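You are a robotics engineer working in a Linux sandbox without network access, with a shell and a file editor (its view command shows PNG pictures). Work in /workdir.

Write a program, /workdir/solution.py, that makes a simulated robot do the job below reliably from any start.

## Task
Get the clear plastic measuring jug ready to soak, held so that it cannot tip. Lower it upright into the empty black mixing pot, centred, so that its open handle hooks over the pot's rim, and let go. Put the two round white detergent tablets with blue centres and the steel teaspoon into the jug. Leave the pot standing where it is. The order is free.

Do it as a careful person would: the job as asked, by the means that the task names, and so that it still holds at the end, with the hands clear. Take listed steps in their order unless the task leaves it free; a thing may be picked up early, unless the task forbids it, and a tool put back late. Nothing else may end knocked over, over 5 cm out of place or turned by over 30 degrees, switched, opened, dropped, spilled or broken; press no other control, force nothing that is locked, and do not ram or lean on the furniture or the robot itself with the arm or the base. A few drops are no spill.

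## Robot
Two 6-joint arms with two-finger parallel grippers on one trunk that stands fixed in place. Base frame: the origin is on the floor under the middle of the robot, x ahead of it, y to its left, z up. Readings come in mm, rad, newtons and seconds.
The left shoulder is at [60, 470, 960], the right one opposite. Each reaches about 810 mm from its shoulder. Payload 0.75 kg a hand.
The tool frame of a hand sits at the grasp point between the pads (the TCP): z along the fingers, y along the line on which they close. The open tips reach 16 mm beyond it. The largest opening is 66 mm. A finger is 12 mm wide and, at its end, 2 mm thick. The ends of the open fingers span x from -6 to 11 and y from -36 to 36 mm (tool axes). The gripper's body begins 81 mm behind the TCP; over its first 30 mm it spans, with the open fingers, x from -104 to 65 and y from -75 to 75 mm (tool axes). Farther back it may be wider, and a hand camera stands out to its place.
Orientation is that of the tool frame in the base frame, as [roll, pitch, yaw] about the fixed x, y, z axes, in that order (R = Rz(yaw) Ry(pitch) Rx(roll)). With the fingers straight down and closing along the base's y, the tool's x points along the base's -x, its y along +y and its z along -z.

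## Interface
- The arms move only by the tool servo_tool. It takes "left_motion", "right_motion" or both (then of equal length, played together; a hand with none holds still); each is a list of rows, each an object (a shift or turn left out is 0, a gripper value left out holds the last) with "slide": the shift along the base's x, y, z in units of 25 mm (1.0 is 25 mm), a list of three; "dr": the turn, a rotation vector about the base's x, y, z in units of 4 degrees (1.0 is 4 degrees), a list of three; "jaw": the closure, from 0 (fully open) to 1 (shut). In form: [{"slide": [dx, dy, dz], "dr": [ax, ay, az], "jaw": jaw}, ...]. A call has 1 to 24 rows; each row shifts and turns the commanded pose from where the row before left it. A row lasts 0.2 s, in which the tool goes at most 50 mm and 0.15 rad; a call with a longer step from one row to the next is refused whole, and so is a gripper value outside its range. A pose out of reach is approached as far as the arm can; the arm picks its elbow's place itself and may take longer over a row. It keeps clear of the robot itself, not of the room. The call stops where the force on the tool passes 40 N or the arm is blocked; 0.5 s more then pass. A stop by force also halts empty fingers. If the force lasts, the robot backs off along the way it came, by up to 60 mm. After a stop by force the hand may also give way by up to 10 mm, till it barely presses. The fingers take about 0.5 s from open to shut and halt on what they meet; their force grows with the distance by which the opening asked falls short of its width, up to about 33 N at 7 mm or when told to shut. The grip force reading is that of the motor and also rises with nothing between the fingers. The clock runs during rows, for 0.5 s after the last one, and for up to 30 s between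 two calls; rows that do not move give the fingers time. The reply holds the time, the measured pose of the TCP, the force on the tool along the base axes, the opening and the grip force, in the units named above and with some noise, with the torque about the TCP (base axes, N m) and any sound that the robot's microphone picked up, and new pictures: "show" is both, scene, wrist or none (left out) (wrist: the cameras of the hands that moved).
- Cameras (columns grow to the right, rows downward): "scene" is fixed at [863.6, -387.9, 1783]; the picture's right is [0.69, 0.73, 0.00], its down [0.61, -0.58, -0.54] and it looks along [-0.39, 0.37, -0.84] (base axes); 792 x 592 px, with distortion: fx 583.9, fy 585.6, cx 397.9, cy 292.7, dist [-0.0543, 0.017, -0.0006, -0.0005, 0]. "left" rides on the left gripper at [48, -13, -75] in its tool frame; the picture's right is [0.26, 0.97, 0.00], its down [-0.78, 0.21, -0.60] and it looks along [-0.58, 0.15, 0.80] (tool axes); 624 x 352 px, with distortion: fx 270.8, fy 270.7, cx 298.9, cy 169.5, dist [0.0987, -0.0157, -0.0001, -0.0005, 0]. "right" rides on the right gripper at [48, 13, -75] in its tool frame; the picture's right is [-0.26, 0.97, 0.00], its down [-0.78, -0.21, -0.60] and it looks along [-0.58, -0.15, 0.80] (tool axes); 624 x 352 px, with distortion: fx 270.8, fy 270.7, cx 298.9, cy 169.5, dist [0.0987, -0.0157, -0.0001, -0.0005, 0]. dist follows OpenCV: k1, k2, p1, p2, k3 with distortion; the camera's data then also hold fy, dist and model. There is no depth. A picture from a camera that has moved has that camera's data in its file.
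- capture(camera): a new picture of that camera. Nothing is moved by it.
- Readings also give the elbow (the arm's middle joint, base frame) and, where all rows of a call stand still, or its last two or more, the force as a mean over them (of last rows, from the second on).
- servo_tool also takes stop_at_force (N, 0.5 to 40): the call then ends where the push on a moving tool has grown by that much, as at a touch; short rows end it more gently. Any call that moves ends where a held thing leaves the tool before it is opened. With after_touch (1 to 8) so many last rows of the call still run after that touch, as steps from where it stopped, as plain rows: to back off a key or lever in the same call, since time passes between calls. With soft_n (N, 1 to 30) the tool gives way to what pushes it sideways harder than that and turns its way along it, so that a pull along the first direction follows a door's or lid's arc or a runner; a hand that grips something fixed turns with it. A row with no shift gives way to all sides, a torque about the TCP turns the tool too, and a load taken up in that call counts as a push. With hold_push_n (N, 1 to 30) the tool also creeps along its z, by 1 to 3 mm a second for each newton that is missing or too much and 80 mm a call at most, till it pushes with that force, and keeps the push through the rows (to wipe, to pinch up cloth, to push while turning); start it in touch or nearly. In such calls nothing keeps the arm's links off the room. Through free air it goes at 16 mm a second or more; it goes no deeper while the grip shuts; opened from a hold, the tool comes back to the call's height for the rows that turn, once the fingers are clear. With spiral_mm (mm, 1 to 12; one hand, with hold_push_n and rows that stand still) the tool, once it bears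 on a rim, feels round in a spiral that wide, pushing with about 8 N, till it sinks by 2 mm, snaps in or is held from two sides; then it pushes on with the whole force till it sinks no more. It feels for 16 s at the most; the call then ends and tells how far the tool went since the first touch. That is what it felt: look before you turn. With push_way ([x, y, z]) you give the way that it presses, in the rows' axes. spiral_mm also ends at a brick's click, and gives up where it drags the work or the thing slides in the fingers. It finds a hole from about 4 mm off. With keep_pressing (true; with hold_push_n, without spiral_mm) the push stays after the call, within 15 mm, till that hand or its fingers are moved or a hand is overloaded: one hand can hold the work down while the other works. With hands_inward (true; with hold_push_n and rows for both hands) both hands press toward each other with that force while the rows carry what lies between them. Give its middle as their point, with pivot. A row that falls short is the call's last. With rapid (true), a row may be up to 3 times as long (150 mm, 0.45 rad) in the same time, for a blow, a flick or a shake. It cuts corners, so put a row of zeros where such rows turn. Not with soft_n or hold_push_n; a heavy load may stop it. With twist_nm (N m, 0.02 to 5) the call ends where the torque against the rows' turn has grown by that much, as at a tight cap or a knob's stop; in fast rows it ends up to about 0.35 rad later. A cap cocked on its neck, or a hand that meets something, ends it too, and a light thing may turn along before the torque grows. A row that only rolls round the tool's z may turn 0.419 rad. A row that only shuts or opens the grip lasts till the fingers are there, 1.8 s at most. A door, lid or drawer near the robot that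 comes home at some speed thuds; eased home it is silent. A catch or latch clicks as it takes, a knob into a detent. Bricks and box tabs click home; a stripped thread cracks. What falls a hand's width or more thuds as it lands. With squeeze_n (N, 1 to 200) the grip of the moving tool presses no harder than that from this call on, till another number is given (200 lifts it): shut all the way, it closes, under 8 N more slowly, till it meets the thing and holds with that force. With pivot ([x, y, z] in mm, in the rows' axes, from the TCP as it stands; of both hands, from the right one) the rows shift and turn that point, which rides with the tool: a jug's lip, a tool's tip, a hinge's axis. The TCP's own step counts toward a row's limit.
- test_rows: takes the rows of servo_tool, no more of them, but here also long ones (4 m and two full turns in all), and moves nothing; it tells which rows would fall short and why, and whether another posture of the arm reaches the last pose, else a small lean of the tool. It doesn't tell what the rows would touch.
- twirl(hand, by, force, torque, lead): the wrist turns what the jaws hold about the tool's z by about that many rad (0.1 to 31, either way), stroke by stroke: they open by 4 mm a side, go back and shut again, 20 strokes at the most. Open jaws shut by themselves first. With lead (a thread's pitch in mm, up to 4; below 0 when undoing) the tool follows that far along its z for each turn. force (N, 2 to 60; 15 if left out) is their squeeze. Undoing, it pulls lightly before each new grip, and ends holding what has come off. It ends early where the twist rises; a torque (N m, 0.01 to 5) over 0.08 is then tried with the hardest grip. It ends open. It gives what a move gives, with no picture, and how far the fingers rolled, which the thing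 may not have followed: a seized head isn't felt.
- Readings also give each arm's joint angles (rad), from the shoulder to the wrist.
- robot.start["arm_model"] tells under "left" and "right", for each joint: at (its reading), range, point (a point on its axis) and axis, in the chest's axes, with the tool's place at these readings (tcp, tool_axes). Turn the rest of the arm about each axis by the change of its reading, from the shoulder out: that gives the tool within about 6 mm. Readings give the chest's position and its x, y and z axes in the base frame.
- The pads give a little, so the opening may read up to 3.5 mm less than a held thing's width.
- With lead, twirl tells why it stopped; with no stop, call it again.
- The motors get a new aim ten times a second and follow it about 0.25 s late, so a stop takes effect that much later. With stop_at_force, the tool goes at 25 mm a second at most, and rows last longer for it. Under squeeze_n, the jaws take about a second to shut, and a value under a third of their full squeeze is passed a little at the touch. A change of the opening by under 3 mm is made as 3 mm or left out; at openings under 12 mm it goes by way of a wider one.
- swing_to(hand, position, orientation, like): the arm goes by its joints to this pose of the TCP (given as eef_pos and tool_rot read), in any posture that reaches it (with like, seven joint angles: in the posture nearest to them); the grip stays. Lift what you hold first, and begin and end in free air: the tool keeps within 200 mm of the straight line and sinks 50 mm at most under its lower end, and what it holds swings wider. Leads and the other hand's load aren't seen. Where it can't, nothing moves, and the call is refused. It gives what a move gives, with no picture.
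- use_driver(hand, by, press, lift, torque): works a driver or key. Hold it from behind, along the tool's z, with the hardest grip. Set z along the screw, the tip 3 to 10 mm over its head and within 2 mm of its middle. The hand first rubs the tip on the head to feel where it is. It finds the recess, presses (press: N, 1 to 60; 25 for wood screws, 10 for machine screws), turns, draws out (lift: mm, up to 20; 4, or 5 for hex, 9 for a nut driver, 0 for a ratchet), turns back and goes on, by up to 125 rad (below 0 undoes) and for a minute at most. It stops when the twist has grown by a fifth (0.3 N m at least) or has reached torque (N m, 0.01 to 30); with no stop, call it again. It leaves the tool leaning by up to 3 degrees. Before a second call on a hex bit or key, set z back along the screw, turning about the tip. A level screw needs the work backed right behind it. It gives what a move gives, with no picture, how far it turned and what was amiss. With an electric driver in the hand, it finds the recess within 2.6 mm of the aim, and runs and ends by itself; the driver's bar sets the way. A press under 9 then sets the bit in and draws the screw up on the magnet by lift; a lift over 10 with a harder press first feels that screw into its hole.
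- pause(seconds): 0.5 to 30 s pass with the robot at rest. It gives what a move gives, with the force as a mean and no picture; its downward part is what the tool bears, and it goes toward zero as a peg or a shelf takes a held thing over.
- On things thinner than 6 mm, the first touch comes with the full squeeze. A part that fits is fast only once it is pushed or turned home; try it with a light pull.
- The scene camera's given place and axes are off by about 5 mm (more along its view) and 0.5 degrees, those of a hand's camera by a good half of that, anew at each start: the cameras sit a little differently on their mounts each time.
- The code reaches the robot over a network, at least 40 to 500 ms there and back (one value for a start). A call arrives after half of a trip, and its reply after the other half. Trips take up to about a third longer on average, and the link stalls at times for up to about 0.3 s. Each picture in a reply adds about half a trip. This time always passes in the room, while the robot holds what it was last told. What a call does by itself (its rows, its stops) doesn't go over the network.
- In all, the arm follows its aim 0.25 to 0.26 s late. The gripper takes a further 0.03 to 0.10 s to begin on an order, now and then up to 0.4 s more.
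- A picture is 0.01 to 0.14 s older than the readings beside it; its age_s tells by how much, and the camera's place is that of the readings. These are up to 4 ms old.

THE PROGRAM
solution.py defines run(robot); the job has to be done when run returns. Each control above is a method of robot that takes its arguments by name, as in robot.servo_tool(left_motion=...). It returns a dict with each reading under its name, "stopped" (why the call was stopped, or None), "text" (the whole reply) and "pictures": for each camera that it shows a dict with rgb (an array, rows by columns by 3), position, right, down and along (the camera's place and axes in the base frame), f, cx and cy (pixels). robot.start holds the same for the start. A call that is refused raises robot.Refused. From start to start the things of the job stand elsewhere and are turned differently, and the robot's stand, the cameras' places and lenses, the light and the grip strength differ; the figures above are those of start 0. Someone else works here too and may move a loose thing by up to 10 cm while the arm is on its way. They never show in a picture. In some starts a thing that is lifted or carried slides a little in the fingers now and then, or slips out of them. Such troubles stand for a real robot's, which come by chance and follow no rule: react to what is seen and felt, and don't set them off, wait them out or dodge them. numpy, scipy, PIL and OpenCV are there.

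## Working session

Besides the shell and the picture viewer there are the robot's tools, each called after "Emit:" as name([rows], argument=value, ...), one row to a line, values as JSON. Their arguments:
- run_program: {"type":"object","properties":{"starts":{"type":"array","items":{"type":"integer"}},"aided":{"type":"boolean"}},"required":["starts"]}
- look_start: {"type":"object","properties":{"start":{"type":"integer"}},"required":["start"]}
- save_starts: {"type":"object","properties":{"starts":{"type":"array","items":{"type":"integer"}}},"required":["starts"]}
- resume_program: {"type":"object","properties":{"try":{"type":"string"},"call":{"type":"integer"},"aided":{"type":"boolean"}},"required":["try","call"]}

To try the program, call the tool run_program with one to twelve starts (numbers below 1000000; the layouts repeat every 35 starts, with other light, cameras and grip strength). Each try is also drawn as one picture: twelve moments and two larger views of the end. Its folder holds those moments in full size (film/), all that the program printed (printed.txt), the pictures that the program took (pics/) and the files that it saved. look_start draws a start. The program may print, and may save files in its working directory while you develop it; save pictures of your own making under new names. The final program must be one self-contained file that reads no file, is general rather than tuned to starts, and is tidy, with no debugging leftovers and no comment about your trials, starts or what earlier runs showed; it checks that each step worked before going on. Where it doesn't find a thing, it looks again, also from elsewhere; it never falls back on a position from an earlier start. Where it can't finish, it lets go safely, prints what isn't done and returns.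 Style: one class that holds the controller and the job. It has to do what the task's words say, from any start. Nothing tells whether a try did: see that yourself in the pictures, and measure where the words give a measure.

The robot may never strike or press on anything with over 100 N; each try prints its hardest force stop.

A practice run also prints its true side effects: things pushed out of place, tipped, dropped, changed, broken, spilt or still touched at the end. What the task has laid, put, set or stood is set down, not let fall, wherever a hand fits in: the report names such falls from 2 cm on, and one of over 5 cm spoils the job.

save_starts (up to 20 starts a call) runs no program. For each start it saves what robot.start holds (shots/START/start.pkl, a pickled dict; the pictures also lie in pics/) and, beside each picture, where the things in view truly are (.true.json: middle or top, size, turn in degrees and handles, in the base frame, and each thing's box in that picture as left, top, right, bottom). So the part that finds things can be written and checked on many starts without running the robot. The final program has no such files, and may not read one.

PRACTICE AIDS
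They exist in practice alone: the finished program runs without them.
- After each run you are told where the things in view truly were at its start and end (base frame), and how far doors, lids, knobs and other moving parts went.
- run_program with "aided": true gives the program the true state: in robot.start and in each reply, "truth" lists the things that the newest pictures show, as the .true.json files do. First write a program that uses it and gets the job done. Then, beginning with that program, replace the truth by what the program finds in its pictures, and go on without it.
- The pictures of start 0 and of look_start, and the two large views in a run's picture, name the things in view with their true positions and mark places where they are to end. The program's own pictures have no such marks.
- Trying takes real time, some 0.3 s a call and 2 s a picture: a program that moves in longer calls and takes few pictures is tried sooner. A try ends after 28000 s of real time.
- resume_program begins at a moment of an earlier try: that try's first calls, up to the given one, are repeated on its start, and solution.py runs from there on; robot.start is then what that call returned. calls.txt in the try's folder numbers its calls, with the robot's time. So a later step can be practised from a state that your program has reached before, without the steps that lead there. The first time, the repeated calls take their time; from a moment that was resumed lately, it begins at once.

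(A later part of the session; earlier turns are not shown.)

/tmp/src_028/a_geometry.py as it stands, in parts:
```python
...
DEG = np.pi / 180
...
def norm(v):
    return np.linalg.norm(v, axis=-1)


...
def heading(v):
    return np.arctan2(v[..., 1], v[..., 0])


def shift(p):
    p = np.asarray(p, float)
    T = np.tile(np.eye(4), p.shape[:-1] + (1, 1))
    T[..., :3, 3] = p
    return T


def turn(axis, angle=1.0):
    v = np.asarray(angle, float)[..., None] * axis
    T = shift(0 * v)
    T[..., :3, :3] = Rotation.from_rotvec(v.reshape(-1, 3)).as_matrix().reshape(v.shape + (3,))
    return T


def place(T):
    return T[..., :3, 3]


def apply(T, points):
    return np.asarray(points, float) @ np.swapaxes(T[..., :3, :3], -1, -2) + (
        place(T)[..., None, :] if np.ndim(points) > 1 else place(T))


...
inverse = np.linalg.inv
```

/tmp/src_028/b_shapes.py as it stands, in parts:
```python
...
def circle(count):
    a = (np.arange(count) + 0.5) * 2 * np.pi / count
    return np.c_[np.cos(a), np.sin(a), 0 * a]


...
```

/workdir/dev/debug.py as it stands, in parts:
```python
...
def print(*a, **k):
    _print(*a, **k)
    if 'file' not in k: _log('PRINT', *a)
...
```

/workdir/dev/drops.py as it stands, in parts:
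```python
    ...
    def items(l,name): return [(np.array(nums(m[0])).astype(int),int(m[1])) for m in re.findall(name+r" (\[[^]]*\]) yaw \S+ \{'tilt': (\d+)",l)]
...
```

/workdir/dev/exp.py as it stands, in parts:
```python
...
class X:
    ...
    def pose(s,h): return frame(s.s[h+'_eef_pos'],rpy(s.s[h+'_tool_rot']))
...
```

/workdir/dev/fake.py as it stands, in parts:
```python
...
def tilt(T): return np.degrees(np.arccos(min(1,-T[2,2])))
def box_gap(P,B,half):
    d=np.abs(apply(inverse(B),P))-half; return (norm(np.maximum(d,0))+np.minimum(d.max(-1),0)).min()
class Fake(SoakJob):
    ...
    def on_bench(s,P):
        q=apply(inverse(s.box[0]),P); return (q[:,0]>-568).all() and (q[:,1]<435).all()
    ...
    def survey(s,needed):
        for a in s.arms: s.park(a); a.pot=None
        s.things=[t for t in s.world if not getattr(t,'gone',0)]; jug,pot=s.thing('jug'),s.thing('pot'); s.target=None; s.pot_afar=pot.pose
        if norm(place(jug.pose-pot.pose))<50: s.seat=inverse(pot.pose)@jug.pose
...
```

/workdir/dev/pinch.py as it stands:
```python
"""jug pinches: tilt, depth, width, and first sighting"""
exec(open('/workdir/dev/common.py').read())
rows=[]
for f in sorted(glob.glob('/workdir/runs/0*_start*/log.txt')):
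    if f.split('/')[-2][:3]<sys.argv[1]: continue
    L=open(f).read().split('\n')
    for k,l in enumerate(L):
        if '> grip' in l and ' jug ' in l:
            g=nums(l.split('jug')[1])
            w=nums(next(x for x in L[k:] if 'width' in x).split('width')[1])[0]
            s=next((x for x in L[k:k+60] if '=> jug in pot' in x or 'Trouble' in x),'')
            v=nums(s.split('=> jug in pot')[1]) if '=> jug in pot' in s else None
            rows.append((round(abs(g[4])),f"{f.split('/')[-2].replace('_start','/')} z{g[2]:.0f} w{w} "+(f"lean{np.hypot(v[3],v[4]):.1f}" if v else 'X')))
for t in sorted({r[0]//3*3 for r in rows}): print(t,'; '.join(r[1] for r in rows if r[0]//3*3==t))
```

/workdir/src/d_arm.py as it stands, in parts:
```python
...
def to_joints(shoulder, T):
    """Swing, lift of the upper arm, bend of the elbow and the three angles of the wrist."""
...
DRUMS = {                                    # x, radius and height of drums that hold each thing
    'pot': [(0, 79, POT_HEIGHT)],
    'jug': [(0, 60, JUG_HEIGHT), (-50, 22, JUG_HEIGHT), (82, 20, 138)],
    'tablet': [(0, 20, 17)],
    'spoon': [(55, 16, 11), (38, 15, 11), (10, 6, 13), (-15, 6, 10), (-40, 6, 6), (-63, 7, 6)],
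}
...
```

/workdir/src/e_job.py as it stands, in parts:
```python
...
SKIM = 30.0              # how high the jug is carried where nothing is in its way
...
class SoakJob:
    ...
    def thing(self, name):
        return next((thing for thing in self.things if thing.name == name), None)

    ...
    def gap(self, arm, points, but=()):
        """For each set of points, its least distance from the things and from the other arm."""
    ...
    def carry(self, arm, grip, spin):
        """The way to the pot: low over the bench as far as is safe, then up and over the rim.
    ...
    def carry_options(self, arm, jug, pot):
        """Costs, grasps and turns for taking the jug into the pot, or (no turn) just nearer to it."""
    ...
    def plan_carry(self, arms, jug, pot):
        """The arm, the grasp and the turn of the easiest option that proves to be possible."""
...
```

```bash
cd /workdir && cat > dev/jugmc.py <<'EOF'
"""jug carry planning with the jug (or pot) moved at random. usage: a b n"""
import sys
exec(open('/workdir/dev/fake.py').read().split("if __name__")[0])
from collections import Counter
C=Counter()
for i in range(int(sys.argv[1]),int(sys.argv[2])):
    j=Fake(i); j.survey({}); jug,pot=j.thing('jug'),j.thing('pot'); J0,P0=jug.pose,pot.pose; r=np.random.default_rng(i); out=[]
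    for k in range(int(sys.argv[3])):
        jug.pose,pot.pose=J0,P0; th=pot if k%4==3 else jug
        while True:
            a=r.uniform(0,6.28); d=r.uniform(50,100)*np.array([np.cos(a),np.sin(a),0]); T=shift(d)@th.pose
            P=np.concatenate([apply(T,circle(8)*rad+x*X+5*Z) for x,rad,h in DRUMS[th.name]])
            if j.gap(j.arms[0],P,[th])>12 and box_gap(P,*j.box)>15 and j.on_bench(P): break
        th.pose=T; s=''; j.visits=[]
        for step in range(3):
            try: a,g,spin=j.plan_carry(j.arms,jug,pot)
            except RuntimeError: s+='FAIL'; C['fail']+=1; break
            low,high=j.carry(a,inverse(g),spin); bend=to_joints(a.shoulder,np.r_[low,high[-1:]])[:,2].min()
            s+=f"{a.side[0]}{tilt(g):.0f}b{bend:.2f} "
            if bend<0.5: C['marginal']+=1; s+='! '
            if spin is not None: C[f'n{step+1}']+=1; C[f't{round(tilt(g))//6*6}']+=1; break
            jug.pose=shift(-SKIM*Z)@low[-1]@inverse(g)
        if 'FAIL' in s or '!' in s: out.append(f'{th.name}{d[:2].round().astype(int).tolist()} {s}')
    if out: print(i,'; '.join(out),flush=True)
print(sorted(C.items()))
EOF
(timeout 550 python3 dev/jugmc.py 0 18 12 > /tmp/a.txt & timeout 550 python3 dev/jugmc.py 18 35 12 > /tmp/b.txt; wait; cat /tmp/a.txt /tmp/b.txt)
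```

```text
1 pot[57, -74] r57b0.44 ! 
5 jug[30, -85] l57b0.34 ! ; jug[65, 23] l33b0.72 l57b0.34 ! ; pot[95, 30] r57b0.46 ! ; jug[74, -55] l48b0.67 l57b0.34 ! ; jug[79, 47] l33b0.75 l57b0.34 ! 
10 pot[55, -59] l36b0.74 r57b0.49 ! ; pot[90, -8] l36b0.73 FAIL
14 pot[59, 18] FAIL
[('fail', 2), ('marginal', 7), ('n1', 202), ('n2', 12), ('t30', 2), ('t36', 88), ('t42', 21), ('t48', 31), ('t54', 72)]
23 pot[47, -19] l36b0.83 l57b0.38 ! ; pot[72, -13] FAIL
28 pot[79, -58] l39b0.74 FAIL
[('fail', 2), ('marginal', 1), ('n1', 189), ('n2', 13), ('t30', 2), ('t36', 41), ('t42', 38), ('t48', 28), ('t54', 93)]
```

View /workdir/shots/5/pics/000_scene.png

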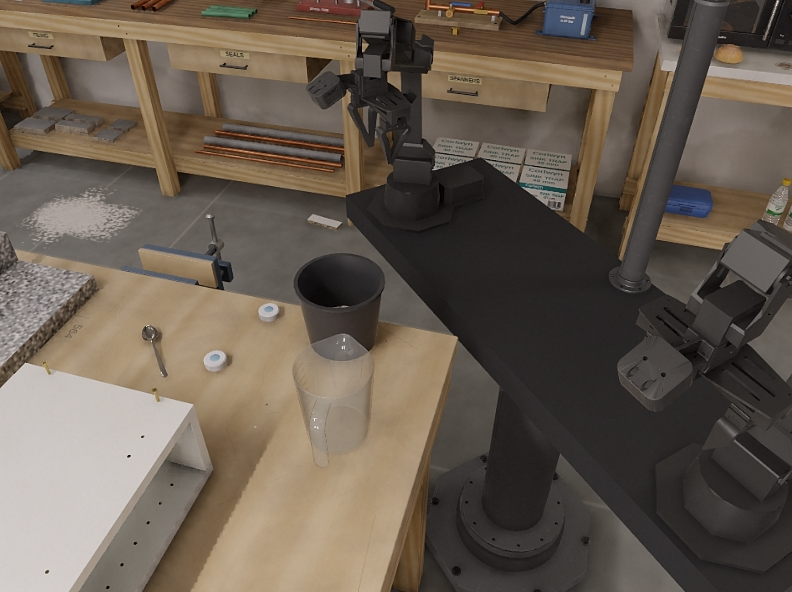

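```bash
cd /workdir && cat > /tmp/u.py <<'EOF'
exec(open('/workdir/dev/fake.py').read().split("if __name__")[0])
for i in range(35):
    j=Fake(i); j.survey({}); jug,pot=j.thing('jug'),j.thing('pot')
    def m(p):
        q=apply(inverse(j.box[0]),p); return f'({q[0]+568:.0f},{435-q[1]:.0f})'
    P=place(pot.pose); Jp=place(jug.pose)
    print(i,'pot',P[:2].round().astype(int),m(P),'jug',Jp[:2].round().astype(int),m(Jp),f'h{heading(jug.pose[:3,0])/DEG:.0f}','side',m(P+165*Y),end=' | ' if i%2==0 else '\n')
EOF
python3 /tmp/u.py
```

```text
0 pot [358  16] (63,117) jug [558 153] (301,161) h-129 side (180,0) | 1 pot [351 -61] (103,67) jug [535  79] (333,98) h136 side (220,-50)
2 pot [341  35] (65,141) jug [483 184] (270,136) h20 side (181,24) | 3 pot [371   6] (65,133) jug [581  98] (279,217) h126 side (182,16)
4 pot [404  38] (111,134) jug [593 125] (307,206) h130 side (228,17) | 5 pot [ 416 -116] (61,201) jug [515  74] (266,137) h51 side (178,84)
6 pot [369  61] (103,93) jug [525 182] (298,117) h85 side (219,-24) | 7 pot [417 -42] (64,200) jug [496 183] (279,97) h71 side (181,83)
8 pot [408 -42] (57,193) jug [509 175] (282,111) h94 side (174,76) | 9 pot [393 -16] (65,164) jug [584 145] (314,186) h179 side (182,48)
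10 pot [478 -17] (125,225) jug [535 203] (321,110) h90 side (241,108) | 11 pot [ 424 -128] (58,215) jug [505  98] (275,113) h-156 side (175,98)
12 pot [380 223] (75,136) jug [581 272] (252,243) h-35 side (192,19) | 13 pot [373 -67] (65,136) jug [491 123] (283,85) h17 side (182,19)
14 pot [350  19] (60,109) jug [572  89] (266,217) h-141 side (176,-8) | 15 pot [443 -11] (104,196) jug [588 135] (309,195) h48 side (221,79)
16 pot [323  62] (71,109) jug [564 141] (297,223) h-60 side (188,-8) | 17 pot [387   0] (72,149) jug [518 224] (324,83) h-117 side (189,32)
18 pot [403 -85] (123,120) jug [528  70] (321,99) h21 side (240,4) | 19 pot [426 -36] (74,202) jug [559 148] (299,166) h-61 side (191,85)
20 pot [394  -6] (73,158) jug [619 151] (344,206) h-132 side (190,41) | 21 pot [382  16] (80,134) jug [593 134] (313,200) h66 side (197,17)
22 pot [458 -64] (127,194) jug [531 156] (335,90) h-157 side (244,77) | 23 pot [440 -45] (78,218) jug [534 154] (285,144) h-68 side (195,101)
24 pot [409 -30] (67,185) jug [547 156] (296,152) h-91 side (183,69) | 25 pot [370  30] (82,115) jug [549 181] (315,135) h-78 side (198,-1)
26 pot [388 -39] (96,127) jug [510 102] (281,113) h-16 side (212,10) | 27 pot [377 -86] (55,152) jug [600  57] (313,209) h-142 side (171,35)
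28 pot [422 -13] (88,183) jug [561 155] (305,162) h-16 side (205,66) | 29 pot [361  16] (65,119) jug [506 113] (236,153) h125 side (182,2)
30 pot [416  33] (116,146) jug [552 197] (328,126) h72 side (233,29) | 31 pot [405  -9] (79,217) jug [455 217] (274,93) h78 side (195,101)
32 pot [416 -98] (74,188) jug [472 112] (262,80) h46 side (190,72) | 33 pot [451   1] (118,193) jug [519 240] (335,73) h-38 side (235,76)
34 pot [322  41] (55,74) jug [513 224] (319,79) h-101 side (172,-43) | 
```

Emit:
run_program(starts=[129,130,131,132,133,134,135,136,138,139,140,141])

```text
start 129: the program ran to its end; ended at 350 s after 188 calls; force stops 0; side effects: none; picture: runs/029_start129/film.png
truly, at the start (base frame, mm): measuring jug middle [547.0, 142.0, 932.0], turned -91.0 degrees; mixing pot middle [409.0, -30.0, 927.0], turned -159.0 degrees; detergent tablet middle [643.0, -92.0, 868.0], turned 45.0 degrees; detergent tablet middle [500.0, -134.0, 868.0], turned -83.0 degrees; teaspoon middle [606.0, -199.0, 867.0], turned 106.0 degrees
truly, at the end (base frame, mm): measuring jug middle [396.0, -37.0, 952.0], turned -157.0 degrees; mixing pot middle [411.0, -29.0, 927.0], turned -158.0 degrees; detergent tablet middle [423.0, -6.0, 893.0], turned 109.0 degrees; teaspoon middle [417.0, -31.0, 937.0], turned -121.0 degrees
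truly, parts that move: front right carcass screw slides from -1 (shut) to 23 (open) mm: 0 at the start, 0 to 0 on the way, 0 at the end; back right carcass screw slides from -1 (shut) to 23 (open) mm: 0 at the start, 0 to 0 on the way, 0 at the end; vice jaw slides from -2 (shut) to 55 (open) mm: -2 at the start, -2 to -2 on the way, -2 at the end; vice handle turns from 0 (shut) to 4900 (open) degrees: 0 at the start, 0 to 0 on the way, 0 at the end; sealant gun rod slides from -1 (shut) to 70 (open) mm: -0 at the start, -0 to -0 on the way, -0 at the end
Trouble: stopped in row 9 (left hand): the held thing left the tool; the commanded pose is now the measured one
Trouble: the spoon is not where it was
Done: the jug stands in the pot, with both tablets and the teaspoon in it.

start 130: the program ran to its end; ended at 344 s after 214 calls; force stops 0; side effects: none; picture: runs/029_start130/film.png
truly, at the start (base frame, mm): measuring jug middle [552.0, 167.0, 932.0], turned -78.0 degrees; mixing pot middle [370.0, 30.0, 927.0], turned 118.0 degrees; detergent tablet middle [643.0, -92.0, 868.0], turned 45.0 degrees; detergent tablet middle [494.0, -139.0, 868.0], turned 107.0 degrees; teaspoon middle [642.0, -229.0, 867.0], turned 7.0 degrees
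truly, at the end (base frame, mm): measuring jug middle [370.0, 13.0, 952.0], turned -91.0 degrees; mixing pot middle [371.0, 31.0, 927.0], turned 116.0 degrees; detergent tablet middle [349.0, 21.0, 892.0], turned 101.0 degrees; teaspoon middle [372.0, 35.0, 933.0], turned -92.0 degrees
truly, parts that move: front right carcass screw slides from -1 (shut) to 23 (open) mm: 0 at the start, 0 to 0 on the way, 0 at the end; vice jaw slides from -2 (shut) to 55 (open) mm: -2 at the start, -2 to -2 on the way, -2 at the end; vice handle turns from 0 (shut) to 4900 (open) degrees: 0 at the start, 0 to 0 on the way, 0 at the end; back right carcass screw slides from -1 (shut) to 23 (open) mm: 0 at the start, 0 to 0 on the way, 0 at the end; sealant gun rod slides from -1 (shut) to 70 (open) mm: -0 at the start, -0 to -0 on the way, -0 at the end
Trouble: stopped in row 6 (right hand): the held thing left the tool; the commanded pose is now the measured one
Trouble: stopped in row 8 (right hand): the held thing left the tool; the commanded pose is now the measured one
Done: the jug stands in the pot, with both tablets and the teaspoon in it.

start 131: the program ran to its end; ended at 227 s after 143 calls; force stops 0; side effects: none; picture: runs/029_start131/film.png
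truly, at the start (base frame, mm): measuring jug middle [523.0, 98.0, 932.0], turned -16.0 degrees; mixing pot middle [388.0, -39.0, 927.0], turned -136.0 degrees; detergent tablet middle [643.0, -163.0, 868.0], turned 45.0 degrees; detergent tablet middle [496.0, -238.0, 868.0], turned -119.0 degrees; teaspoon middle [588.0, -195.0, 867.0], turned 139.0 degrees
truly, at the end (base frame, mm): measuring jug middle [405.0, -51.0, 952.0], turned -32.0 degrees; mixing pot middle [390.0, -40.0, 927.0], turned -135.0 degrees; detergent tablet middle [407.0, -32.0, 891.0], turned 60.0 degrees; detergent tablet middle [366.0, -56.0, 893.0], turned -143.0 degrees; teaspoon middle [399.0, -44.0, 935.0], turned 75.0 degrees
truly, parts that move: front right carcass screw slides from -1 (shut) to 23 (open) mm: 0 at the start, 0 to 0 on the way, 0 at the end; back right carcass screw slides from -1 (shut) to 23 (open) mm: 0 at the start, 0 to 0 on the way, 0 at the end; vice jaw slides from -2 (shut) to 55 (open) mm: -2 at the start, -2 to -2 on the way, -2 at the end; vice handle turns from 0 (shut) to 4900 (open) degrees: 0 at the start, 0 to 0 on the way, 0 at the end; sealant gun rod slides from -1 (shut) to 70 (open) mm: -0 at the start, -0 to -0 on the way, -0 at the end
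Done: the jug stands in the pot, with both tablets and the teaspoon in it.

start 132: the program ran to its end; ended at 243 s after 136 calls; force stops 0; side effects: none; picture: runs/029_start132/film.png
truly, at the start (base frame, mm): measuring jug middle [589.0, 48.0, 932.0], turned -142.0 degrees; mixing pot middle [377.0, -86.0, 927.0], turned 51.0 degrees; detergent tablet middle [643.0, -163.0, 868.0], turned 45.0 degrees; detergent tablet middle [540.0, -109.0, 868.0], turned -68.0 degrees; teaspoon middle [592.0, -274.0, 867.0], turned 139.0 degrees
truly, at the end (base frame, mm): measuring jug middle [361.0, -94.0, 961.0], turned -163.0 degrees; mixing pot middle [379.0, -88.0, 927.0], turned 51.0 degrees; detergent tablet middle [401.0, -90.0, 902.0], turned 9.0 degrees; detergent tablet middle [353.0, -86.0, 901.0], turned 22.0 degrees; teaspoon middle [380.0, -85.0, 944.0], turned 117.0 degrees
truly, parts that move: front right carcass screw slides from -1 (shut) to 23 (open) mm: 0 at the start, 0 to 0 on the way, 0 at the end; back right carcass screw slides from -1 (shut) to 23 (open) mm: 0 at the start, 0 to 0 on the way, 0 at the end; vice jaw slides from -2 (shut) to 55 (open) mm: -2 at the start, -2 to -2 on the way, -2 at the end; sealant gun rod slides from -1 (shut) to 70 (open) mm: -0 at the start, -0 to -0 on the way, -0 at the end; vice handle turns from 0 (shut) to 4900 (open) degrees: 0 at the start, 0 to 0 on the way, 0 at the end
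Done: the jug stands in the pot, with both tablets and the teaspoon in it.

start 133: the program ran to its end; ended at 223 s after 140 calls; force stops 0; side effects: none; picture: runs/029_start133/film.png
truly, at the start (base frame, mm): measuring jug middle [574.0, 151.0, 932.0], turned -16.0 degrees; mixing pot middle [422.0, -14.0, 927.0], turned 121.0 degrees; detergent tablet middle [643.0, -92.0, 868.0], turned 45.0 degrees; detergent tablet middle [510.0, -113.0, 868.0], turned -165.0 degrees; teaspoon middle [535.0, -219.0, 867.0], turned 138.0 degrees
truly, at the end (base frame, mm): measuring jug middle [439.0, -19.0, 952.0], turned -9.0 degrees; mixing pot middle [422.0, -14.0, 927.0], turned 121.0 degrees; detergent tablet middle [407.0, -35.0, 893.0], turned -135.0 degrees; detergent tablet middle [454.0, 4.0, 903.0], turned -53.0 degrees; teaspoon middle [433.0, -11.0, 955.0], turned -131.0 degrees
truly, parts that move: front right carcass screw slides from -1 (shut) to 23 (open) mm: 0 at the start, 0 to 0 on the way, 0 at the end; vice jaw slides from -2 (shut) to 55 (open) mm: -2 at the start, -2 to -2 on the way, -2 at the end; vice handle turns from 0 (shut) to 4900 (open) degrees: 0 at the start, 0 to 0 on the way, 0 at the end; sealant gun rod slides from -1 (shut) to 70 (open) mm: -0 at the start, -0 to -0 on the way, -0 at the end; back right carcass screw slides from -1 (shut) to 23 (open) mm: 0 at the start, 0 to 0 on the way, 0 at the end
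Done: the jug stands in the pot, with both tablets and the teaspoon in it.

start 134: the program ran to its end; ended at 280 s after 149 calls; force stops 0; side effects: none; picture: runs/029_start134/film.png
truly, at the start (base frame, mm): measuring jug middle [498.0, 124.0, 932.0], turned 125.0 degrees; mixing pot middle [361.0, 16.0, 927.0], turned -127.0 degrees; detergent tablet middle [643.0, -92.0, 868.0], turned 45.0 degrees; detergent tablet middle [423.0, -112.0, 868.0], turned -169.0 degrees; teaspoon middle [713.0, -256.0, 867.0], turned -91.0 degrees
truly, at the end (base frame, mm): measuring jug middle [351.0, 30.0, 952.0], turned 128.0 degrees; mixing pot middle [362.0, 16.0, 927.0], turned -128.0 degrees; detergent tablet middle [369.0, 28.0, 892.0], turned 73.0 degrees; teaspoon middle [365.0, 24.0, 934.0], turned -15.0 degrees
truly, parts that move: front right carcass screw slides from -1 (shut) to 23 (open) mm: 0 at the start, 0 to 0 on the way, 0 at the end; back right carcass screw slides from -1 (shut) to 23 (open) mm: 0 at the start, 0 to 0 on the way, 0 at the end; vice jaw slides from -2 (shut) to 55 (open) mm: -2 at the start, -2 to -2 on the way, -2 at the end; sealant gun rod slides from -1 (shut) to 70 (open) mm: -0 at the start, -0 to -0 on the way, -0 at the end; vice handle turns from 0 (shut) to 4900 (open) degrees: 0 at the start, 0 to 0 on the way, 0 at the end; sealant gun trigger slides from 0 (shut) to 20 (open) mm: -0 at the start, -0 to -0 on the way, -0 at the end
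Done: the jug stands in the pot, with both tablets and the teaspoon in it.

start 135: the program ran to its end; ended at 288 s after 173 calls; force stops 0; side effects: none; picture: runs/029_start135/film.png
truly, at the start (base frame, mm): measuring jug middle [556.0, 210.0, 932.0], turned 72.0 degrees; mixing pot middle [416.0, 33.0, 927.0], turned 108.0 degrees; detergent tablet middle [643.0, -92.0, 868.0], turned 45.0 degrees; detergent tablet middle [532.0, -190.0, 868.0], turned 71.0 degrees; teaspoon middle [723.0, -202.0, 867.0], turned 128.0 degrees
truly, at the end (base frame, mm): measuring jug middle [431.0, 47.0, 962.0], turned 47.0 degrees; mixing pot middle [418.0, 35.0, 927.0], turned 108.0 degrees; detergent tablet middle [425.0, 60.0, 901.0], turned -143.0 degrees; detergent tablet middle [430.0, 13.0, 902.0], turned -146.0 degrees; teaspoon middle [422.0, 39.0, 943.0], turned 50.0 degrees
truly, parts that move: front right carcass screw slides from -1 (shut) to 23 (open) mm: 0 at the start, 0 to 0 on the way, 0 at the end; back right carcass screw slides from -1 (shut) to 23 (open) mm: 0 at the start, 0 to 0 on the way, 0 at the end; vice jaw slides from -2 (shut) to 55 (open) mm: -2 at the start, -2 to -2 on the way, -2 at the end; vice handle turns from 0 (shut) to 4900 (open) degrees: 0 at the start, 0 to 0 on the way, 0 at the end; sealant gun rod slides from -1 (shut) to 70 (open) mm: -0 at the start, -0 to -0 on the way, -0 at the end
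Trouble: stopped in row 6 (right hand): the held thing left the tool; the commanded pose is now the measured one
Done: the jug stands in the pot, with both tablets and the teaspoon in it.

start 136: the program ran to its end; ended at 379 s after 190 calls; force stops 0; side effects: none; picture: runs/029_start136/film.png
truly, at the start (base frame, mm): measuring jug middle [458.0, 231.0, 932.0], turned 78.0 degrees; mixing pot middle [405.0, -9.0, 927.0], turned -54.0 degrees; detergent tablet middle [608.0, -57.0, 868.0], turned 45.0 degrees; detergent tablet middle [542.0, -76.0, 868.0], turned 2.0 degrees; teaspoon middle [575.0, -211.0, 867.0], turned 23.0 degrees; vice handle middle [497.0, -507.0, 777.0], turned to 0.0 degrees (shut 0.0, open 4900.0); vice jaw middle [582.0, -422.0, 813.0], slid to -2.0 (shut -2.0, open 55.0)
truly, at the end (base frame, mm): measuring jug middle [408.0, 9.0, 952.0], turned 76.0 degrees; mixing pot middle [405.0, -9.0, 927.0], turned -54.0 degrees; detergent tablet middle [425.0, -22.0, 891.0], turned 64.0 degrees; teaspoon middle [405.0, 2.0, 934.0], turned -154.0 degrees; vice handle middle [497.0, -507.0, 777.0], turned to 0.0 degrees (shut 0.0, open 4900.0)
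truly, parts that move: vice handle turns from 0 (shut) to 4900 (open) degrees: 0 at the start, 0 to 0 on the way, 0 at the end; vice jaw slides from -2 (shut) to 55 (open) mm: -2 at the start, -2 to -2 on the way, -2 at the end; front right carcass screw slides from -1 (shut) to 23 (open) mm: 0 at the start, 0 to 0 on the way, 0 at the end; back right carcass screw slides from -1 (shut) to 23 (open) mm: 0 at the start, 0 to 0 on the way, 0 at the end; sealant gun rod slides from -1 (shut) to 70 (open) mm: -0 at the start, -0 to -0 on the way, -0 at the end
Trouble: the spoon is not where it was
Trouble: the spoon is not where it was
Trouble: the spoon is not where it was
Trouble: the spoon is not where it was
Trouble: the spoon is not where it was
Not done: 1 spoon(s) still on the bench

start 138: the program ran to its end; ended at 320 s after 153 calls; force stops 0; side effects: none; picture: runs/029_start138/film.png
truly, at the start (base frame, mm): measuring jug middle [530.0, 231.0, 932.0], turned -38.0 degrees; mixing pot middle [451.0, 1.0, 927.0], turned 142.0 degrees; detergent tablet middle [643.0, -92.0, 868.0], turned 45.0 degrees; detergent tablet middle [551.0, -73.0, 868.0], turned 78.0 degrees; teaspoon middle [557.0, -191.0, 867.0], turned -124.0 degrees
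truly, at the end (base frame, mm): measuring jug middle [450.0, -18.0, 963.0], turned -100.0 degrees; mixing pot middle [452.0, 0.0, 927.0], turned 142.0 degrees; detergent tablet middle [441.0, -31.0, 914.0], turned 141.0 degrees; detergent tablet middle [446.0, 0.0, 902.0], turned 27.0 degrees; teaspoon middle [447.0, 10.0, 947.0], turned 38.0 degrees
truly, parts that move: front right carcass screw slides from -1 (shut) to 23 (open) mm: 0 at the start, 0 to 0 on the way, 0 at the end; back right carcass screw slides from -1 (shut) to 23 (open) mm: 0 at the start, 0 to 0 on the way, 0 at the end; vice jaw slides from -2 (shut) to 55 (open) mm: -2 at the start, -2 to -2 on the way, -2 at the end; vice handle turns from 0 (shut) to 4900 (open) degrees: 0 at the start, 0 to 0 on the way, 0 at the end; sealant gun rod slides from -1 (shut) to 70 (open) mm: -0 at the start, -0 to -0 on the way, -0 at the end
Trouble: the tablet is not where it was
Done: the jug stands in the pot, with both tablets and the teaspoon in it.

start 139: the program ran to its end; ended at 252 s after 138 calls; force stops 0; side effects: none; picture: runs/029_start139/film.png
truly, at the start (base frame, mm): measuring jug middle [510.0, 210.0, 932.0], turned -101.0 degrees; mixing pot middle [322.0, 41.0, 927.0], turned 126.0 degrees; detergent tablet middle [643.0, -92.0, 868.0], turned 45.0 degrees; detergent tablet middle [484.0, -163.0, 868.0], turned 90.0 degrees; teaspoon middle [645.0, -277.0, 867.0], turned 100.0 degrees
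truly, at the end (base frame, mm): measuring jug middle [321.0, 23.0, 961.0], turned -95.0 degrees; mixing pot middle [323.0, 41.0, 927.0], turned 127.0 degrees; detergent tablet middle [301.0, 26.0, 901.0], turned 62.0 degrees; detergent tablet middle [339.0, 52.0, 902.0], turned 54.0 degrees; teaspoon middle [332.0, 46.0, 942.0], turned -85.0 degrees
truly, parts that move: front right carcass screw slides from -1 (shut) to 23 (open) mm: 0 at the start, 0 to 0 on the way, 0 at the end; vice jaw slides from -2 (shut) to 55 (open) mm: -2 at the start, -2 to -2 on the way, -2 at the end; vice handle turns from 0 (shut) to 4900 (open) degrees: 0 at the start, 0 to 0 on the way, 0 at the end; sealant gun rod slides from -1 (shut) to 70 (open) mm: -0 at the start, -0 to -0 on the way, -0 at the end; back right carcass screw slides from -1 (shut) to 23 (open) mm: 0 at the start, 0 to 0 on the way, 0 at the end
Done: the jug stands in the pot, with both tablets and the teaspoon in it.

start 140: the program ran to its end; ended at 242 s after 139 calls; force stops 0; side effects: none; picture: runs/029_start140/film.png
truly, at the start (base frame, mm): measuring jug middle [549.0, 142.0, 932.0], turned -129.0 degrees; mixing pot middle [358.0, 16.0, 927.0], turned 127.0 degrees; detergent tablet middle [643.0, -92.0, 868.0], turned 45.0 degrees; detergent tablet middle [519.0, -119.0, 868.0], turned -168.0 degrees; teaspoon middle [635.0, -246.0, 867.0], turned 149.0 degrees
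truly, at the end (base frame, mm): measuring jug middle [343.0, 4.0, 960.0], turned -149.0 degrees; mixing pot middle [359.0, 14.0, 927.0], turned 127.0 degrees; detergent tablet middle [347.0, 37.0, 908.0], turned 109.0 degrees; teaspoon middle [356.0, 13.0, 943.0], turned 76.0 degrees
truly, parts that move: front right carcass screw slides from -1 (shut) to 23 (open) mm: 0 at the start, 0 to 0 on the way, 0 at the end; back right carcass screw slides from -1 (shut) to 23 (open) mm: 0 at the start, 0 to 0 on the way, 0 at the end; vice jaw slides from -2 (shut) to 55 (open) mm: -2 at the start, -2 to -2 on the way, -2 at the end; vice handle turns from 0 (shut) to 4900 (open) degrees: 0 at the start, 0 to 0 on the way, 0 at the end; sealant gun rod slides from -1 (shut) to 70 (open) mm: -0 at the start, -0 to -0 on the way, -0 at the end
Done: the jug stands in the pot, with both tablets and the teaspoon in it.

start 141: the program ran to its end; ended at 296 s after 170 calls; force stops 0; side effects: none; picture: runs/029_start141/film.png
truly, at the start (base frame, mm): measuring jug middle [525.0, 89.0, 932.0], turned 136.0 degrees; mixing pot middle [351.0, -61.0, 927.0], turned 6.0 degrees; detergent tablet middle [643.0, -233.0, 868.0], turned 45.0 degrees; detergent tablet middle [575.0, -206.0, 868.0], turned -127.0 degrees; teaspoon middle [721.0, -269.0, 867.0], turned 63.0 degrees
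truly, at the end (base frame, mm): measuring jug middle [340.0, -41.0, 963.0], turned 121.0 degrees; mixing pot middle [350.0, -57.0, 927.0], turned 6.0 degrees; detergent tablet middle [347.0, -82.0, 904.0], turned -27.0 degrees; detergent tablet middle [340.0, -41.0, 903.0], turned -21.0 degrees; teaspoon middle [357.0, -42.0, 970.0], turned -119.0 degrees
truly, parts that move: front right carcass screw slides from -1 (shut) to 23 (open) mm: 0 at the start, 0 to 0 on the way, 0 at the end; back right carcass screw slides from -1 (shut) to 23 (open) mm: 0 at the start, 0 to 0 on the way, 0 at the end; vice jaw slides from -2 (shut) to 55 (open) mm: -2 at the start, -2 to -2 on the way, -2 at the end; sealant gun rod slides from -1 (shut) to 70 (open) mm: -0 at the start, -0 to -0 on the way, -0 at the end; vice handle turns from 0 (shut) to 4900 (open) degrees: 0 at the start, 0 to 0 on the way, 0 at the end
Trouble: the tablet is not in the fingers
Done: the jug stands in the pot, with both tablets and the teaspoon in it.
```

```bash
cd /workdir && python3 dev/sum.py 029 | cut -c1-260; python3 dev/jugslips.py 029; python3 dev/pinch.py 029; grep -n "spoon" runs/029_start136/log.txt | grep -v "TRUTH\|> plan\|> size_up\|> follow" | cut -c1-150 | tail -22
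```

```text
129 w3.5; c16 [seat_jug] (left hand): the held thing left the tool; w4.5; c77 held h29 t0.6; c81 free h28 t0.4; c136 [spoon] the spoon is not where it was 
130 w5.2; c56 held h23 t0.4; c60 free h23 t0.5; c131 [spoon] (right hand): the held thing left the tool; c169 [put_in_jug] (right hand): the held thing left the tool 
131 w5.8; c50 held h23 t1.7; c54 free h23 t2.4 
132 w7.1; c53 held h31 t1.5; c57 free h30 t1.9 
133 w7.2; c45 held h31 t0.5; c49 free h24 t0.4 
134 w4.4; c55 held h22 t1.1; c59 free h22 t1.9 
135 w6.3; c49 held h32 t1.2; c53 free h32 t1.4; c73 [tablet] (right hand): the held thing left the tool 
136 w5.9; c43 held h33 t0.2; c47 free h23 t1.2; c148 [spoon] the spoon is not where it was; c157 [spoon] the spoon is not where it was; c167 [spoon] the spoon is not where it was; c177 [spoon] the spoon is not where it was; c187 [spoon] the spoon is not where 
138 w7.2; c49 held h33 t1.0; c53 free h32 t1.6; c92 [tablet] the tablet is not where it was 
139 w4.9; c43 held h32 t0.4; c47 free h32 t0.4 
140 w4.5; c51 held h30 t1.2; c55 free h30 t1.3 
141 w5.4; c60 held h33 t0.5; c64 free h34 t0.4; c82 [tablet] the tablet is not in the fingers 
029_start129 row 9  w3.5 tilt 48 pinch -142 radial 33 along 7 yaw 5 
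36 029/134 z130 w4.4 lean1.7
39 029/135 z132 w6.3 lean6.4; 029/139 z130 w4.9 lean4.1; 029/140 z130 w4.5 lean1.1
42 029/130 z132 w5.2 lean3.2
48 029/129 z139 w3.5 X; 029/129 z137 w4.5 lean5.0; 029/131 z137 w5.8 lean0.4; 029/141 z141 w5.4 lean2.2
54 029/136 z139 w5.9 lean2.3
57 029/132 z138 w7.1 lean8.6; 029/133 z139 w7.2 lean0.7; 029/138 z138 w7.2 lean5.5
351: 277.0 c151   spoon [595.5 -309.9 860.0 | 0.0 0.0 135.7]
362: 284.9 c154 > pick_up right spoon [6.9 -0.0 17.4 | 180.0 40.0 -0.0]
370: 289.9 c157     track spoon d157 q=0.51 [552.1 -331.7 860.3 | -0.1 0.3 133.7] moved [-35.6 -13.7   1.2] [-0.1 -0.2 -2. ]
371: 289.9 c157     track spoon d157 q=0.66 [574.3 -386.4 857.0 | -1.0 0.6 135.8] moved [-13.4 -68.5  -2. ] [ 0.3 -1.1  0.1]
372: 289.9 c157 PRINT Trouble: the spoon is not where it was
382: 297.2 c160   spoon [595.5 -309.9 860.0 | 0.0 0.0 135.7]
393: 304.6 c163 > pick_up right spoon [11.9 -0.0 13.9 | 180.0 -35.0 180.0]
401: 315.6 c167     track spoon d167 q=0.46 [581.3 -325.0 858.4 | 0.1 -0.3 130.7] moved [-6.9 -6.5 -0.5] [ 0.2  0.3 -5. ]
402: 315.6 c167     track spoon d167 q=0.48 [586.4 -328.9 852.5 | 0.2 -0.1 130.1] moved [ -1.8 -10.4  -6.4] [-0.1  0.2 -5.6]
403: 315.6 c167 PRINT Trouble: the spoon is not where it was
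413: 323.9 c170   spoon [595.2 -309.1 860.3 | 0.0 0.0 134.7]
424: 331.6 c173 > pick_up right spoon [11.9 -0.0 13.9 | 180.0 -35.0 180.0]
432: 342.6 c177     track spoon d177 q=0.46 [583.3 -326.7 857.4 | 0.2 -0.2 130.6] moved [-4.4 -9.6 -1.9] [ 0.   0.3 -4.1]
433: 342.6 c177     track spoon d177 q=0.46 [584.4 -327.7 856.6 | 0.2 -0.2 130.5] moved [ -3.3 -10.5  -2.6] [ 0.   0.3 -4.2]
434: 342.6 c177 PRINT Trouble: the spoon is not where it was
444: 351.0 c180   spoon [595.5 -309.9 860.0 | 0.0 0.0 135.7]
455: 358.9 c183 > pick_up right spoon [11.9 -0.0 13.9 | 180.0 -35.0 180.0]
463: 369.9 c187     track spoon d187 q=0.46 [582.0 -325.2 857.2 | 0.1 -0.3 130.7] moved [-5.8 -7.1 -1.5] [ 0.1  0.3 -5. ]
464: 369.9 c187     track spoon d187 q=0.46 [581.3 -324.8 858.4 | 0.1 -0.3 130.8] moved [-6.5 -6.7 -0.3] [ 0.2  0.3 -4.9]
465: 369.9 c187 PRINT Trouble: the spoon is not where it was
475: 378.3 c190   spoon [595.5 -309.9 860.0 | 0.0 0.0 135.7]
477: 378.3 c190 PRINT Not done: 1 spoon(s) still on the bench
```

```bash
cd /workdir && grep -n "c13[0-9] \|c14[0-3] " runs/029_start136/log.txt | grep -v "TRUTH\|TEXT" | cut -c1-150 | tail -22; ls runs/029_start136 | head -60 | tr '\n' ' '; cat dev/crop.py; sed -n 1,200p dev/debug.py | head -120
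```

```text
308: 243.7 c137       width 66.0 grip 0.1
309: 243.7 c137     > travel right [381.7 -26.0 1139.2 | 157.2 -33.8 105.5]
310: 245.6 c138       at [-0.9  2.3 -0.7] [-0.2  0.2 -0.3] lag [ 0.6 -1.1  6.4  1.8 -0.9  0. ] F [ 0.3 -0.1 -8.7] w 66.0
311: 245.6 c138     > look right
312: 245.6 c139   track o146 d139 q=0.78 [399.1 -13.9 858.5 | -1.4 1.5 -0.0] moved [ 0.4  0.  -0.7] [-0.   0.1 -0. ]
313: 245.6 c139 > survey {}
314: 245.6 c139   > travel right [300.1 -470.0 1160.1 | 180.0 0.0 180.0]
315: 250.3 c140     at [-1.9 -1.6 11.8] [ 1.6 -1.5 -0.2] lag [ 2.   0.  -1.8  0.7  0.2  0.2] F [11.7  0.8  9.1] w 66.0
316: 250.3 c140   > look
317: 250.3 c141   track o106 d141 q=0.78 [409.8 0.8 881.8 | 0.5 1.0 76.2] moved [ 1.3  2.  -1.8] [-0.  -0.1 -0.3]
318: 250.3 c141   pot [410.2 -2.4 860.6 | 0.0 0.0 -0.0]
319: 250.3 c141   jug [408.5 -1.2 883.6 | 0.6 1.0 76.5]
320: 250.3 c141   spoon [595.5 -309.9 860.0 | 0.0 0.0 135.7]
321: 250.3 c141   seat [-1.6 1.2 23.0 | 0.6 1.0 76.5]
322: 250.3 c141 > plan_loading  spoon
323: 250.3 c141 > look_into_jug right
324: 250.3 c141   > go_and_look right  200 [298.2 -471.6 1171.9 | 178.4 1.5 179.7] 
325: 250.3 c141     > set_fingers right 66
326: 253.9 c142       width 66.0 grip 0.0
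327: 253.9 c142     > travel right [394.7 -23.5 1140.8 | 157.2 -33.8 120.4]
328: 257.8 c143       at [ 1.8 -0.6 -4. ] [-0.7  0.6  0.2] lag [ 0.7  0.4  1.   1.1 -0.3  0.1] F [-15.1 -15.8 -10.3] w 66.0
329: 257.8 c143     > look right
calls.txt d000.jpg d005.jpg d007.jpg d009.jpg d018.jpg d019.jpg d021.jpg d022.jpg d026.jpg d027.jpg d029.jpg d030.jpg d032.jpg d033.jpg d036.jpg d037.jpg d042.jpg d043.jpg d046.jpg d047.jpg d050.jpg d053.jpg d056.jpg d058.jpg d062.jpg d067.jpg d070.jpg d079.jpg d082.jpg d084.jpg d087.jpg d092.jpg d095.jpg d106.jpg d109.jpg d111.jpg d113.jpg d126.jpg d129.jpg d130.jpg d139.jpg d141.jpg d144.jpg d148.jpg d151.jpg d154.jpg d157.jpg d160.jpg d163.jpg d167.jpg d170.jpg d173.jpg d177.jpg d180.jpg d183.jpg d187.jpg d190.jpg film film.png """crop.py out ncol size files...: crops round the green overlay"""
import sys,cv2,numpy as np
out=[]; n=int(sys.argv[2]); S=int(sys.argv[3])
for f in sys.argv[4:]:
    im=cv2.imread(f); g=(im[...,1]>200)&(im[...,0]<70)&(im[...,2]<70); y,x=np.nonzero(g)
    h=int(max(np.ptp(x),np.ptp(y))/2)+25; x,y=(x.min()+x.max())//2,(y.min()+y.max())//2
    p=np.pad(im,((800,800),(800,800),(0,0))); c=cv2.resize(p[y+800-h:y+800+h,x+800-h:x+800+h],(S,S),interpolation=cv2.INTER_CUBIC)
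    cv2.putText(c,f.split('/')[-2][-7:]+' '+f.split('/')[-1][:4],(4,14),0,.5,(0,255,255)); out.append(c)
while len(out)%n: out.append(0*out[0])
cv2.imwrite(sys.argv[1],np.vstack([np.hstack(out[i:i+n]) for i in range(0,len(out),n)]))


# ======== DEV ONLY
import time as _time, os as _os, pickle as _pickle, traceback as _tb
np.set_printoptions(precision=1, suppress=True, linewidth=200)
_S = SimpleNamespace(n=0, job=None, depth=0, calls=0, pics=0, last=None)
_LOG = open('log.txt', 'w')
def _p(T):
    r = Rotation.from_matrix(T[:3, :3]).as_euler('xyz', degrees=True)
    return f'[{T[0,3]:.1f} {T[1,3]:.1f} {T[2,3]:.1f} | {r[0]:.1f} {r[1]:.1f} {r[2]:.1f}]'
def _log(*a):
    t = _S.job.reading['t'] if _S.job and 't' in _S.job.reading else 0
    print(f'{t:6.1f} c{_S.calls:<3d}' + '  ' * _S.depth, *a, flush=True, file=_LOG)
_make_view = make_view
def make_view(picture):
    v = _make_view(picture); v.rgb = np.asarray(picture['rgb']); v.no = _S.calls; v.drawn = None
    return v
def _draw(v, outline, T, col):
    k = 2
    if v.drawn is None:
        im = (255 * (v.rgb[..., ::-1] / 255.) ** 0.7).astype(np.uint8); im[v.free == 0] //= 2
        v.drawn = cv2.resize(im, None, fx=k, fy=k, interpolation=cv2.INTER_CUBIC)
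    P, _, _, w = trace(v, outline, T)
    for a, b in project(v, P[w > 0]):
        if abs(a) < 4000 and abs(b) < 4000:
            cv2.circle(v.drawn, (int((a + .5) * k * 16 - 8), int((b + .5) * k * 16 - 8)), 22, col, -1, cv2.LINE_AA, 4)
    cv2.imwrite(f'd{v.no:03d}.jpg', v.drawn)
_track = track
def track(views, outline, prior, spread, *a, **k):
    T, q = _track(views, outline, prior, spread, *a, **k)
    name = next((n for n, o in OUTLINES.items() if o is outline), f'o{len(outline)}')
    d = difference(T, prior)
    _log(f'track {name} d{views[0].no:03d} q={q:.2f} {_p(T)} moved {d[:3]} {d[3:]/DEG}')
    for v in views:
        _draw(v, outline, prior, (0, 0, 255)); _draw(v, outline, T, (0, 255, 0))
    _S.n += 1
    _pickle.dump(([{k: getattr(v, k) for k in ('eye', 'axes', 'free', 'rgb', 'focal', 'centre', 'radial')} for v in views], name, outline, prior, spread, T, q), open(f't{views[0].no:03d}_{_S.n}_{name}.pkl', 'wb')) if _KEEP else None
    return T, q
_KEEP = True
class _Spy:
    def __init__(s, robot): s.r = robot; s.start = robot.start; s.Refused = robot.Refused
    def __getattr__(s, n):
        f = getattr(s.r, n)
        def g(*a, **k):
            _S.calls += 1
            r = f(*a, **k)
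            if r.get('stopped'): _log('STOPPED', r['stopped'])
            odd = [l for l in r.get('text', '').split('\n') if l.strip() and not l.startswith(('t:', 'left_', 'right_', 'chest', 'truth', 'left joints allow', 'right joints allow', 'stops so far', 'stopped in'))]
            if odd and n != 'capture': _log('TEXT', str(odd)[:300])
            if 'truth' in r: _S.last = r['truth']
            return r
        return g
def _truth():
    if _S.last is None: return
    ts = _S.last['things'] if isinstance(_S.last, dict) else _S.last
    _log('   TRUTH', '; '.join(f"{t['name'].split()[-1]} {np.array(t['centre'])} yaw {t.get('yaw')} {({k: v for k, v in t.items() if 'tilt' in k or 'tip' in k})}" for t in ts if 'centre' in t and any(n in t['name'] for n in OUTLINES)))
    _S.last = None
def _wrap(name, after=None):
    f = getattr(SoakJob, name)
    def g(self, *a, **k):
        _S.job = self
        _log('>', name, *[getattr(x, 'side', None) or getattr(x, 'name', None) or (_p(x) if getattr(x, 'shape', 0) == (4, 4) else x if isinstance(x, (int, float, str, dict)) else '') for x in a])
        _S.depth += 1; t0 = _time.process_time()
        try:
            r = f(self, *a, **k)
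            if after: after(self, r, *a)
            return r
        finally:
            _S.depth -= 1
    setattr(SoakJob, name, g)
def _arrived(self, r, arm, goal, *a):
    d = difference(self.tool(arm), goal)
    _log(f'at {d[:3]} {d[3:]/DEG} lag {np.r_[arm.trail[:3],arm.trail[3:]/DEG]} F {np.array(self.reading[arm.side+"_force"])} w {self.opening(arm)}')
_AFTER = dict(glide=_arrived, travel=_arrived, feel_down=_arrived,
    set_fingers=lambda s, r, arm, *a: _log('width', s.opening(arm), 'grip', s.reading[arm.side + '_grasp_force']),
    survey=lambda s, r, *a: [_log(t.name, _p(t.pose)) for t in s.things] + [_log('seat', s.seat is not None and _p(s.seat))],
    look=lambda s, r, *a: _truth(),
    jug_from_pot=lambda s, r, *a: _log('=> jug in pot', _p(r)))
for _n in ('glide travel feel_down set_fingers survey look go_and_look size_up close_in grip let_go rise put_back make_safe plan_carry '
           'post_watcher jug_from_pot lower_jug seat_jug plan_loading pick_up put_in_jug look_into_jug look_at_load').split():
    if hasattr(SoakJob, _n): _wrap(_n, _AFTER.get(_n))
_print = print
def print(*a, **k):
    _print(*a, **k)
    if 'file' not in k: _log('PRINT', *a)
def run(robot):
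    SoakJob(_Spy(robot)).run()
    _log('end; cpu', _time.process_time())
```

```bash
cd /workdir && python3 - <<'EOF'
import cv2,numpy as np
a=cv2.imread('runs/029_start136/d141.jpg'); b=cv2.imread('runs/029_start136/d157.jpg')
a=a[300:800,100:900]; b=cv2.resize(b,(886,500))
cv2.imwrite('/tmp/v.png',np.hstack([a,b]))
EOF
```

```text
(no output)
```

View /tmp/v.png

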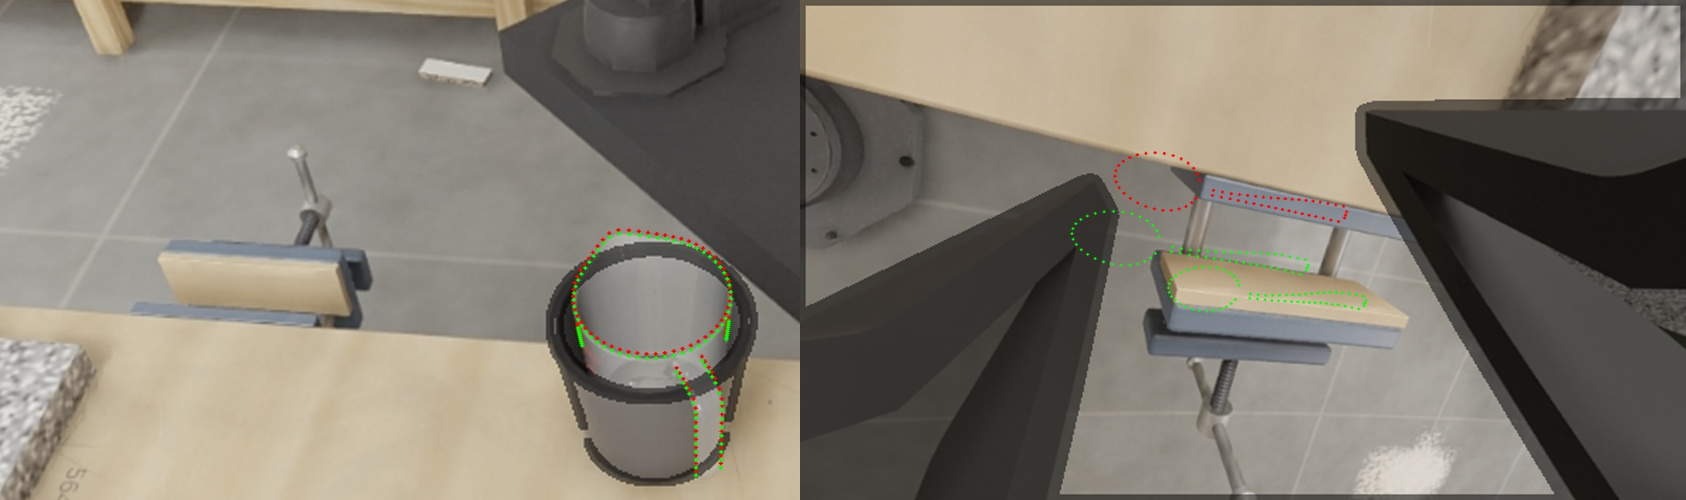

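```bash
cd /workdir && cat > /tmp/u.py <<'EOF'
exec(open('/workdir/dev/fake.py').read().split("if __name__")[0])
j=Fake(5); j.survey({}); jug,pot=j.thing('jug'),j.thing('pot'); r=j.arms[1]
t0=time.time()
for yaw in (51,-40,140):
  print('yaw',yaw)
  for x in (600,560,520,480,440):
    row=''
    for y in (120,80,40,0,-40):
        jug.pose=shift([x,y,860])@turn(Z,yaw*DEG)
        if norm(place(jug.pose-pot.pose))<160: row+='      -     '; continue
        o=[o for o in j.carry_options(r,jug,pot) if o[3] is not None]
        c=min([k[0] for k in o],default=9999)
        try:
            a,g,s=j.plan_carry([r],jug,pot); cc=next((k[0] for k in o if (k[2]==g).all() and k[3]==s),-1)
        except Exception as e: cc=9999
        row+=f' {c:5.0f}/{cc:5.0f}'
    print(x,row)
print(time.time()-t0)
EOF
python3 /tmp/u.py
```

```text
yaw 51
600   9999/ 9999  9999/ 9999   531/  531   133/  133    52/   52
560   9999/ 9999   473/  473   348/  348   101/  101    36/   62
520    219/  219   140/  140    90/   90      -           -     
480     55/   55    63/   63    35/   85      -           -     
440     40/   40    21/   21      -           -           -     
yaw -40
600   9999/ 9999  9999/ 9999  1564/ 9999   236/  236   155/  155
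560   9999/ 9999   333/  333   357/  357   154/  324    93/ 9999
520    256/  256   125/  125   150/  181      -           -     
480     89/   89    90/   90    81/ 9999      -           -     
440     75/   75    61/   61      -           -           -     
yaw 140
600   9999/ 9999  9999/ 9999  1708/ 9999   130/  130   101/  101
560   9999/ 9999   287/  287   309/  309   113/  236    37/ 9999
520    421/  421    75/   75   135/  135      -           -     
480    150/  150    50/   50    59/ 9999      -           -     
440     59/   59    29/   29      -           -           -     
20.211641311645508
```

```bash
cd /workdir && cat > /tmp/u.py <<'EOF'
exec(open('/workdir/dev/fake.py').read().split("if __name__")[0])
for i,dj,dp in ((5,(65,23),(0,0)),(5,(30,-85),(0,0)),(5,(74,-55),(0,0)),(14,(0,0),(59,18)),(23,(0,0),(47,-19)),(23,(0,0),(72,-13)),(28,(0,0),(79,-58)),(10,(0,0),(90,-8))):
    j=Fake(i); j.survey({}); jug,pot=j.thing('jug'),j.thing('pot')
    jug.pose=shift([*dj,0])@jug.pose; pot.pose=shift([*dp,0])@pot.pose; print(i,'pot',place(pot.pose)[:2])
    for _ in range(2):
        print('  ',place(jug.pose)[:2],f'h{heading(jug.pose[:3,0])/DEG:.0f} d{norm(place(jug.pose-pot.pose)):.0f}',[(a.side[0],round(min([k[0] for k in j.carry_options(a,jug,pot) if k[3] is not None],default=9999))) for a in j.arms],end=' ')
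        try: a,g,s=j.plan_carry(j.arms,jug,pot)
        except RuntimeError: print('FAIL'); break
        print(a.side,s)
        if s is not None: break
        low,_=j.carry(a,inverse(g),None); jug.pose=shift(-SKIM*Z)@low[-1]@inverse(g)
EOF
python3 /tmp/u.py
```

```text
5 pot [ 416. -116.]
   [580.2  97.1] h51 d269 [('l', 473), ('r', 9999)] left None
   [518.6  17.2] h51 d168 [('l', 468), ('r', 46)] left -0.5235987755982988
5 pot [ 416. -116.]
   [545.2 -10.9] h51 d167 [('l', 467), ('r', 46)] left -0.5235987755982988
5 pot [ 416. -116.]
   [589.2  19.1] h51 d220 [('l', 467), ('r', 275)] left None
   [553.1  -9. ] h51 d174 [('l', 467), ('r', 58)] left -0.5235987755982988
14 pot [409.  37.]
   [571.9  88.8] h-141 d171 [('l', 13), ('r', 9999)] FAIL
23 pot [487. -64.]
   [533.8 154. ] h-68 d223 [('l', 525), ('r', 9999)] left None
   [526.  117.7] h-68 d186 [('l', 526), ('r', 1807)] left 0.0
23 pot [512. -58.]
   [533.8 154. ] h-68 d213 [('l', 1816), ('r', 9999)] FAIL
28 pot [501. -71.]
   [560.5 154.9] h-16 d234 [('l', 1837), ('r', 9999)] left None
   [543.2  89. ] h-16 d165 [('l', 1834), ('r', 1844)] FAIL
10 pot [568. -25.]
   [535. 203.] h90 d230 [('l', 1816), ('r', 9999)] left None
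   [543.2 146. ] h90 d173 [('l', 1817), ('r', 9999)] FAIL
```

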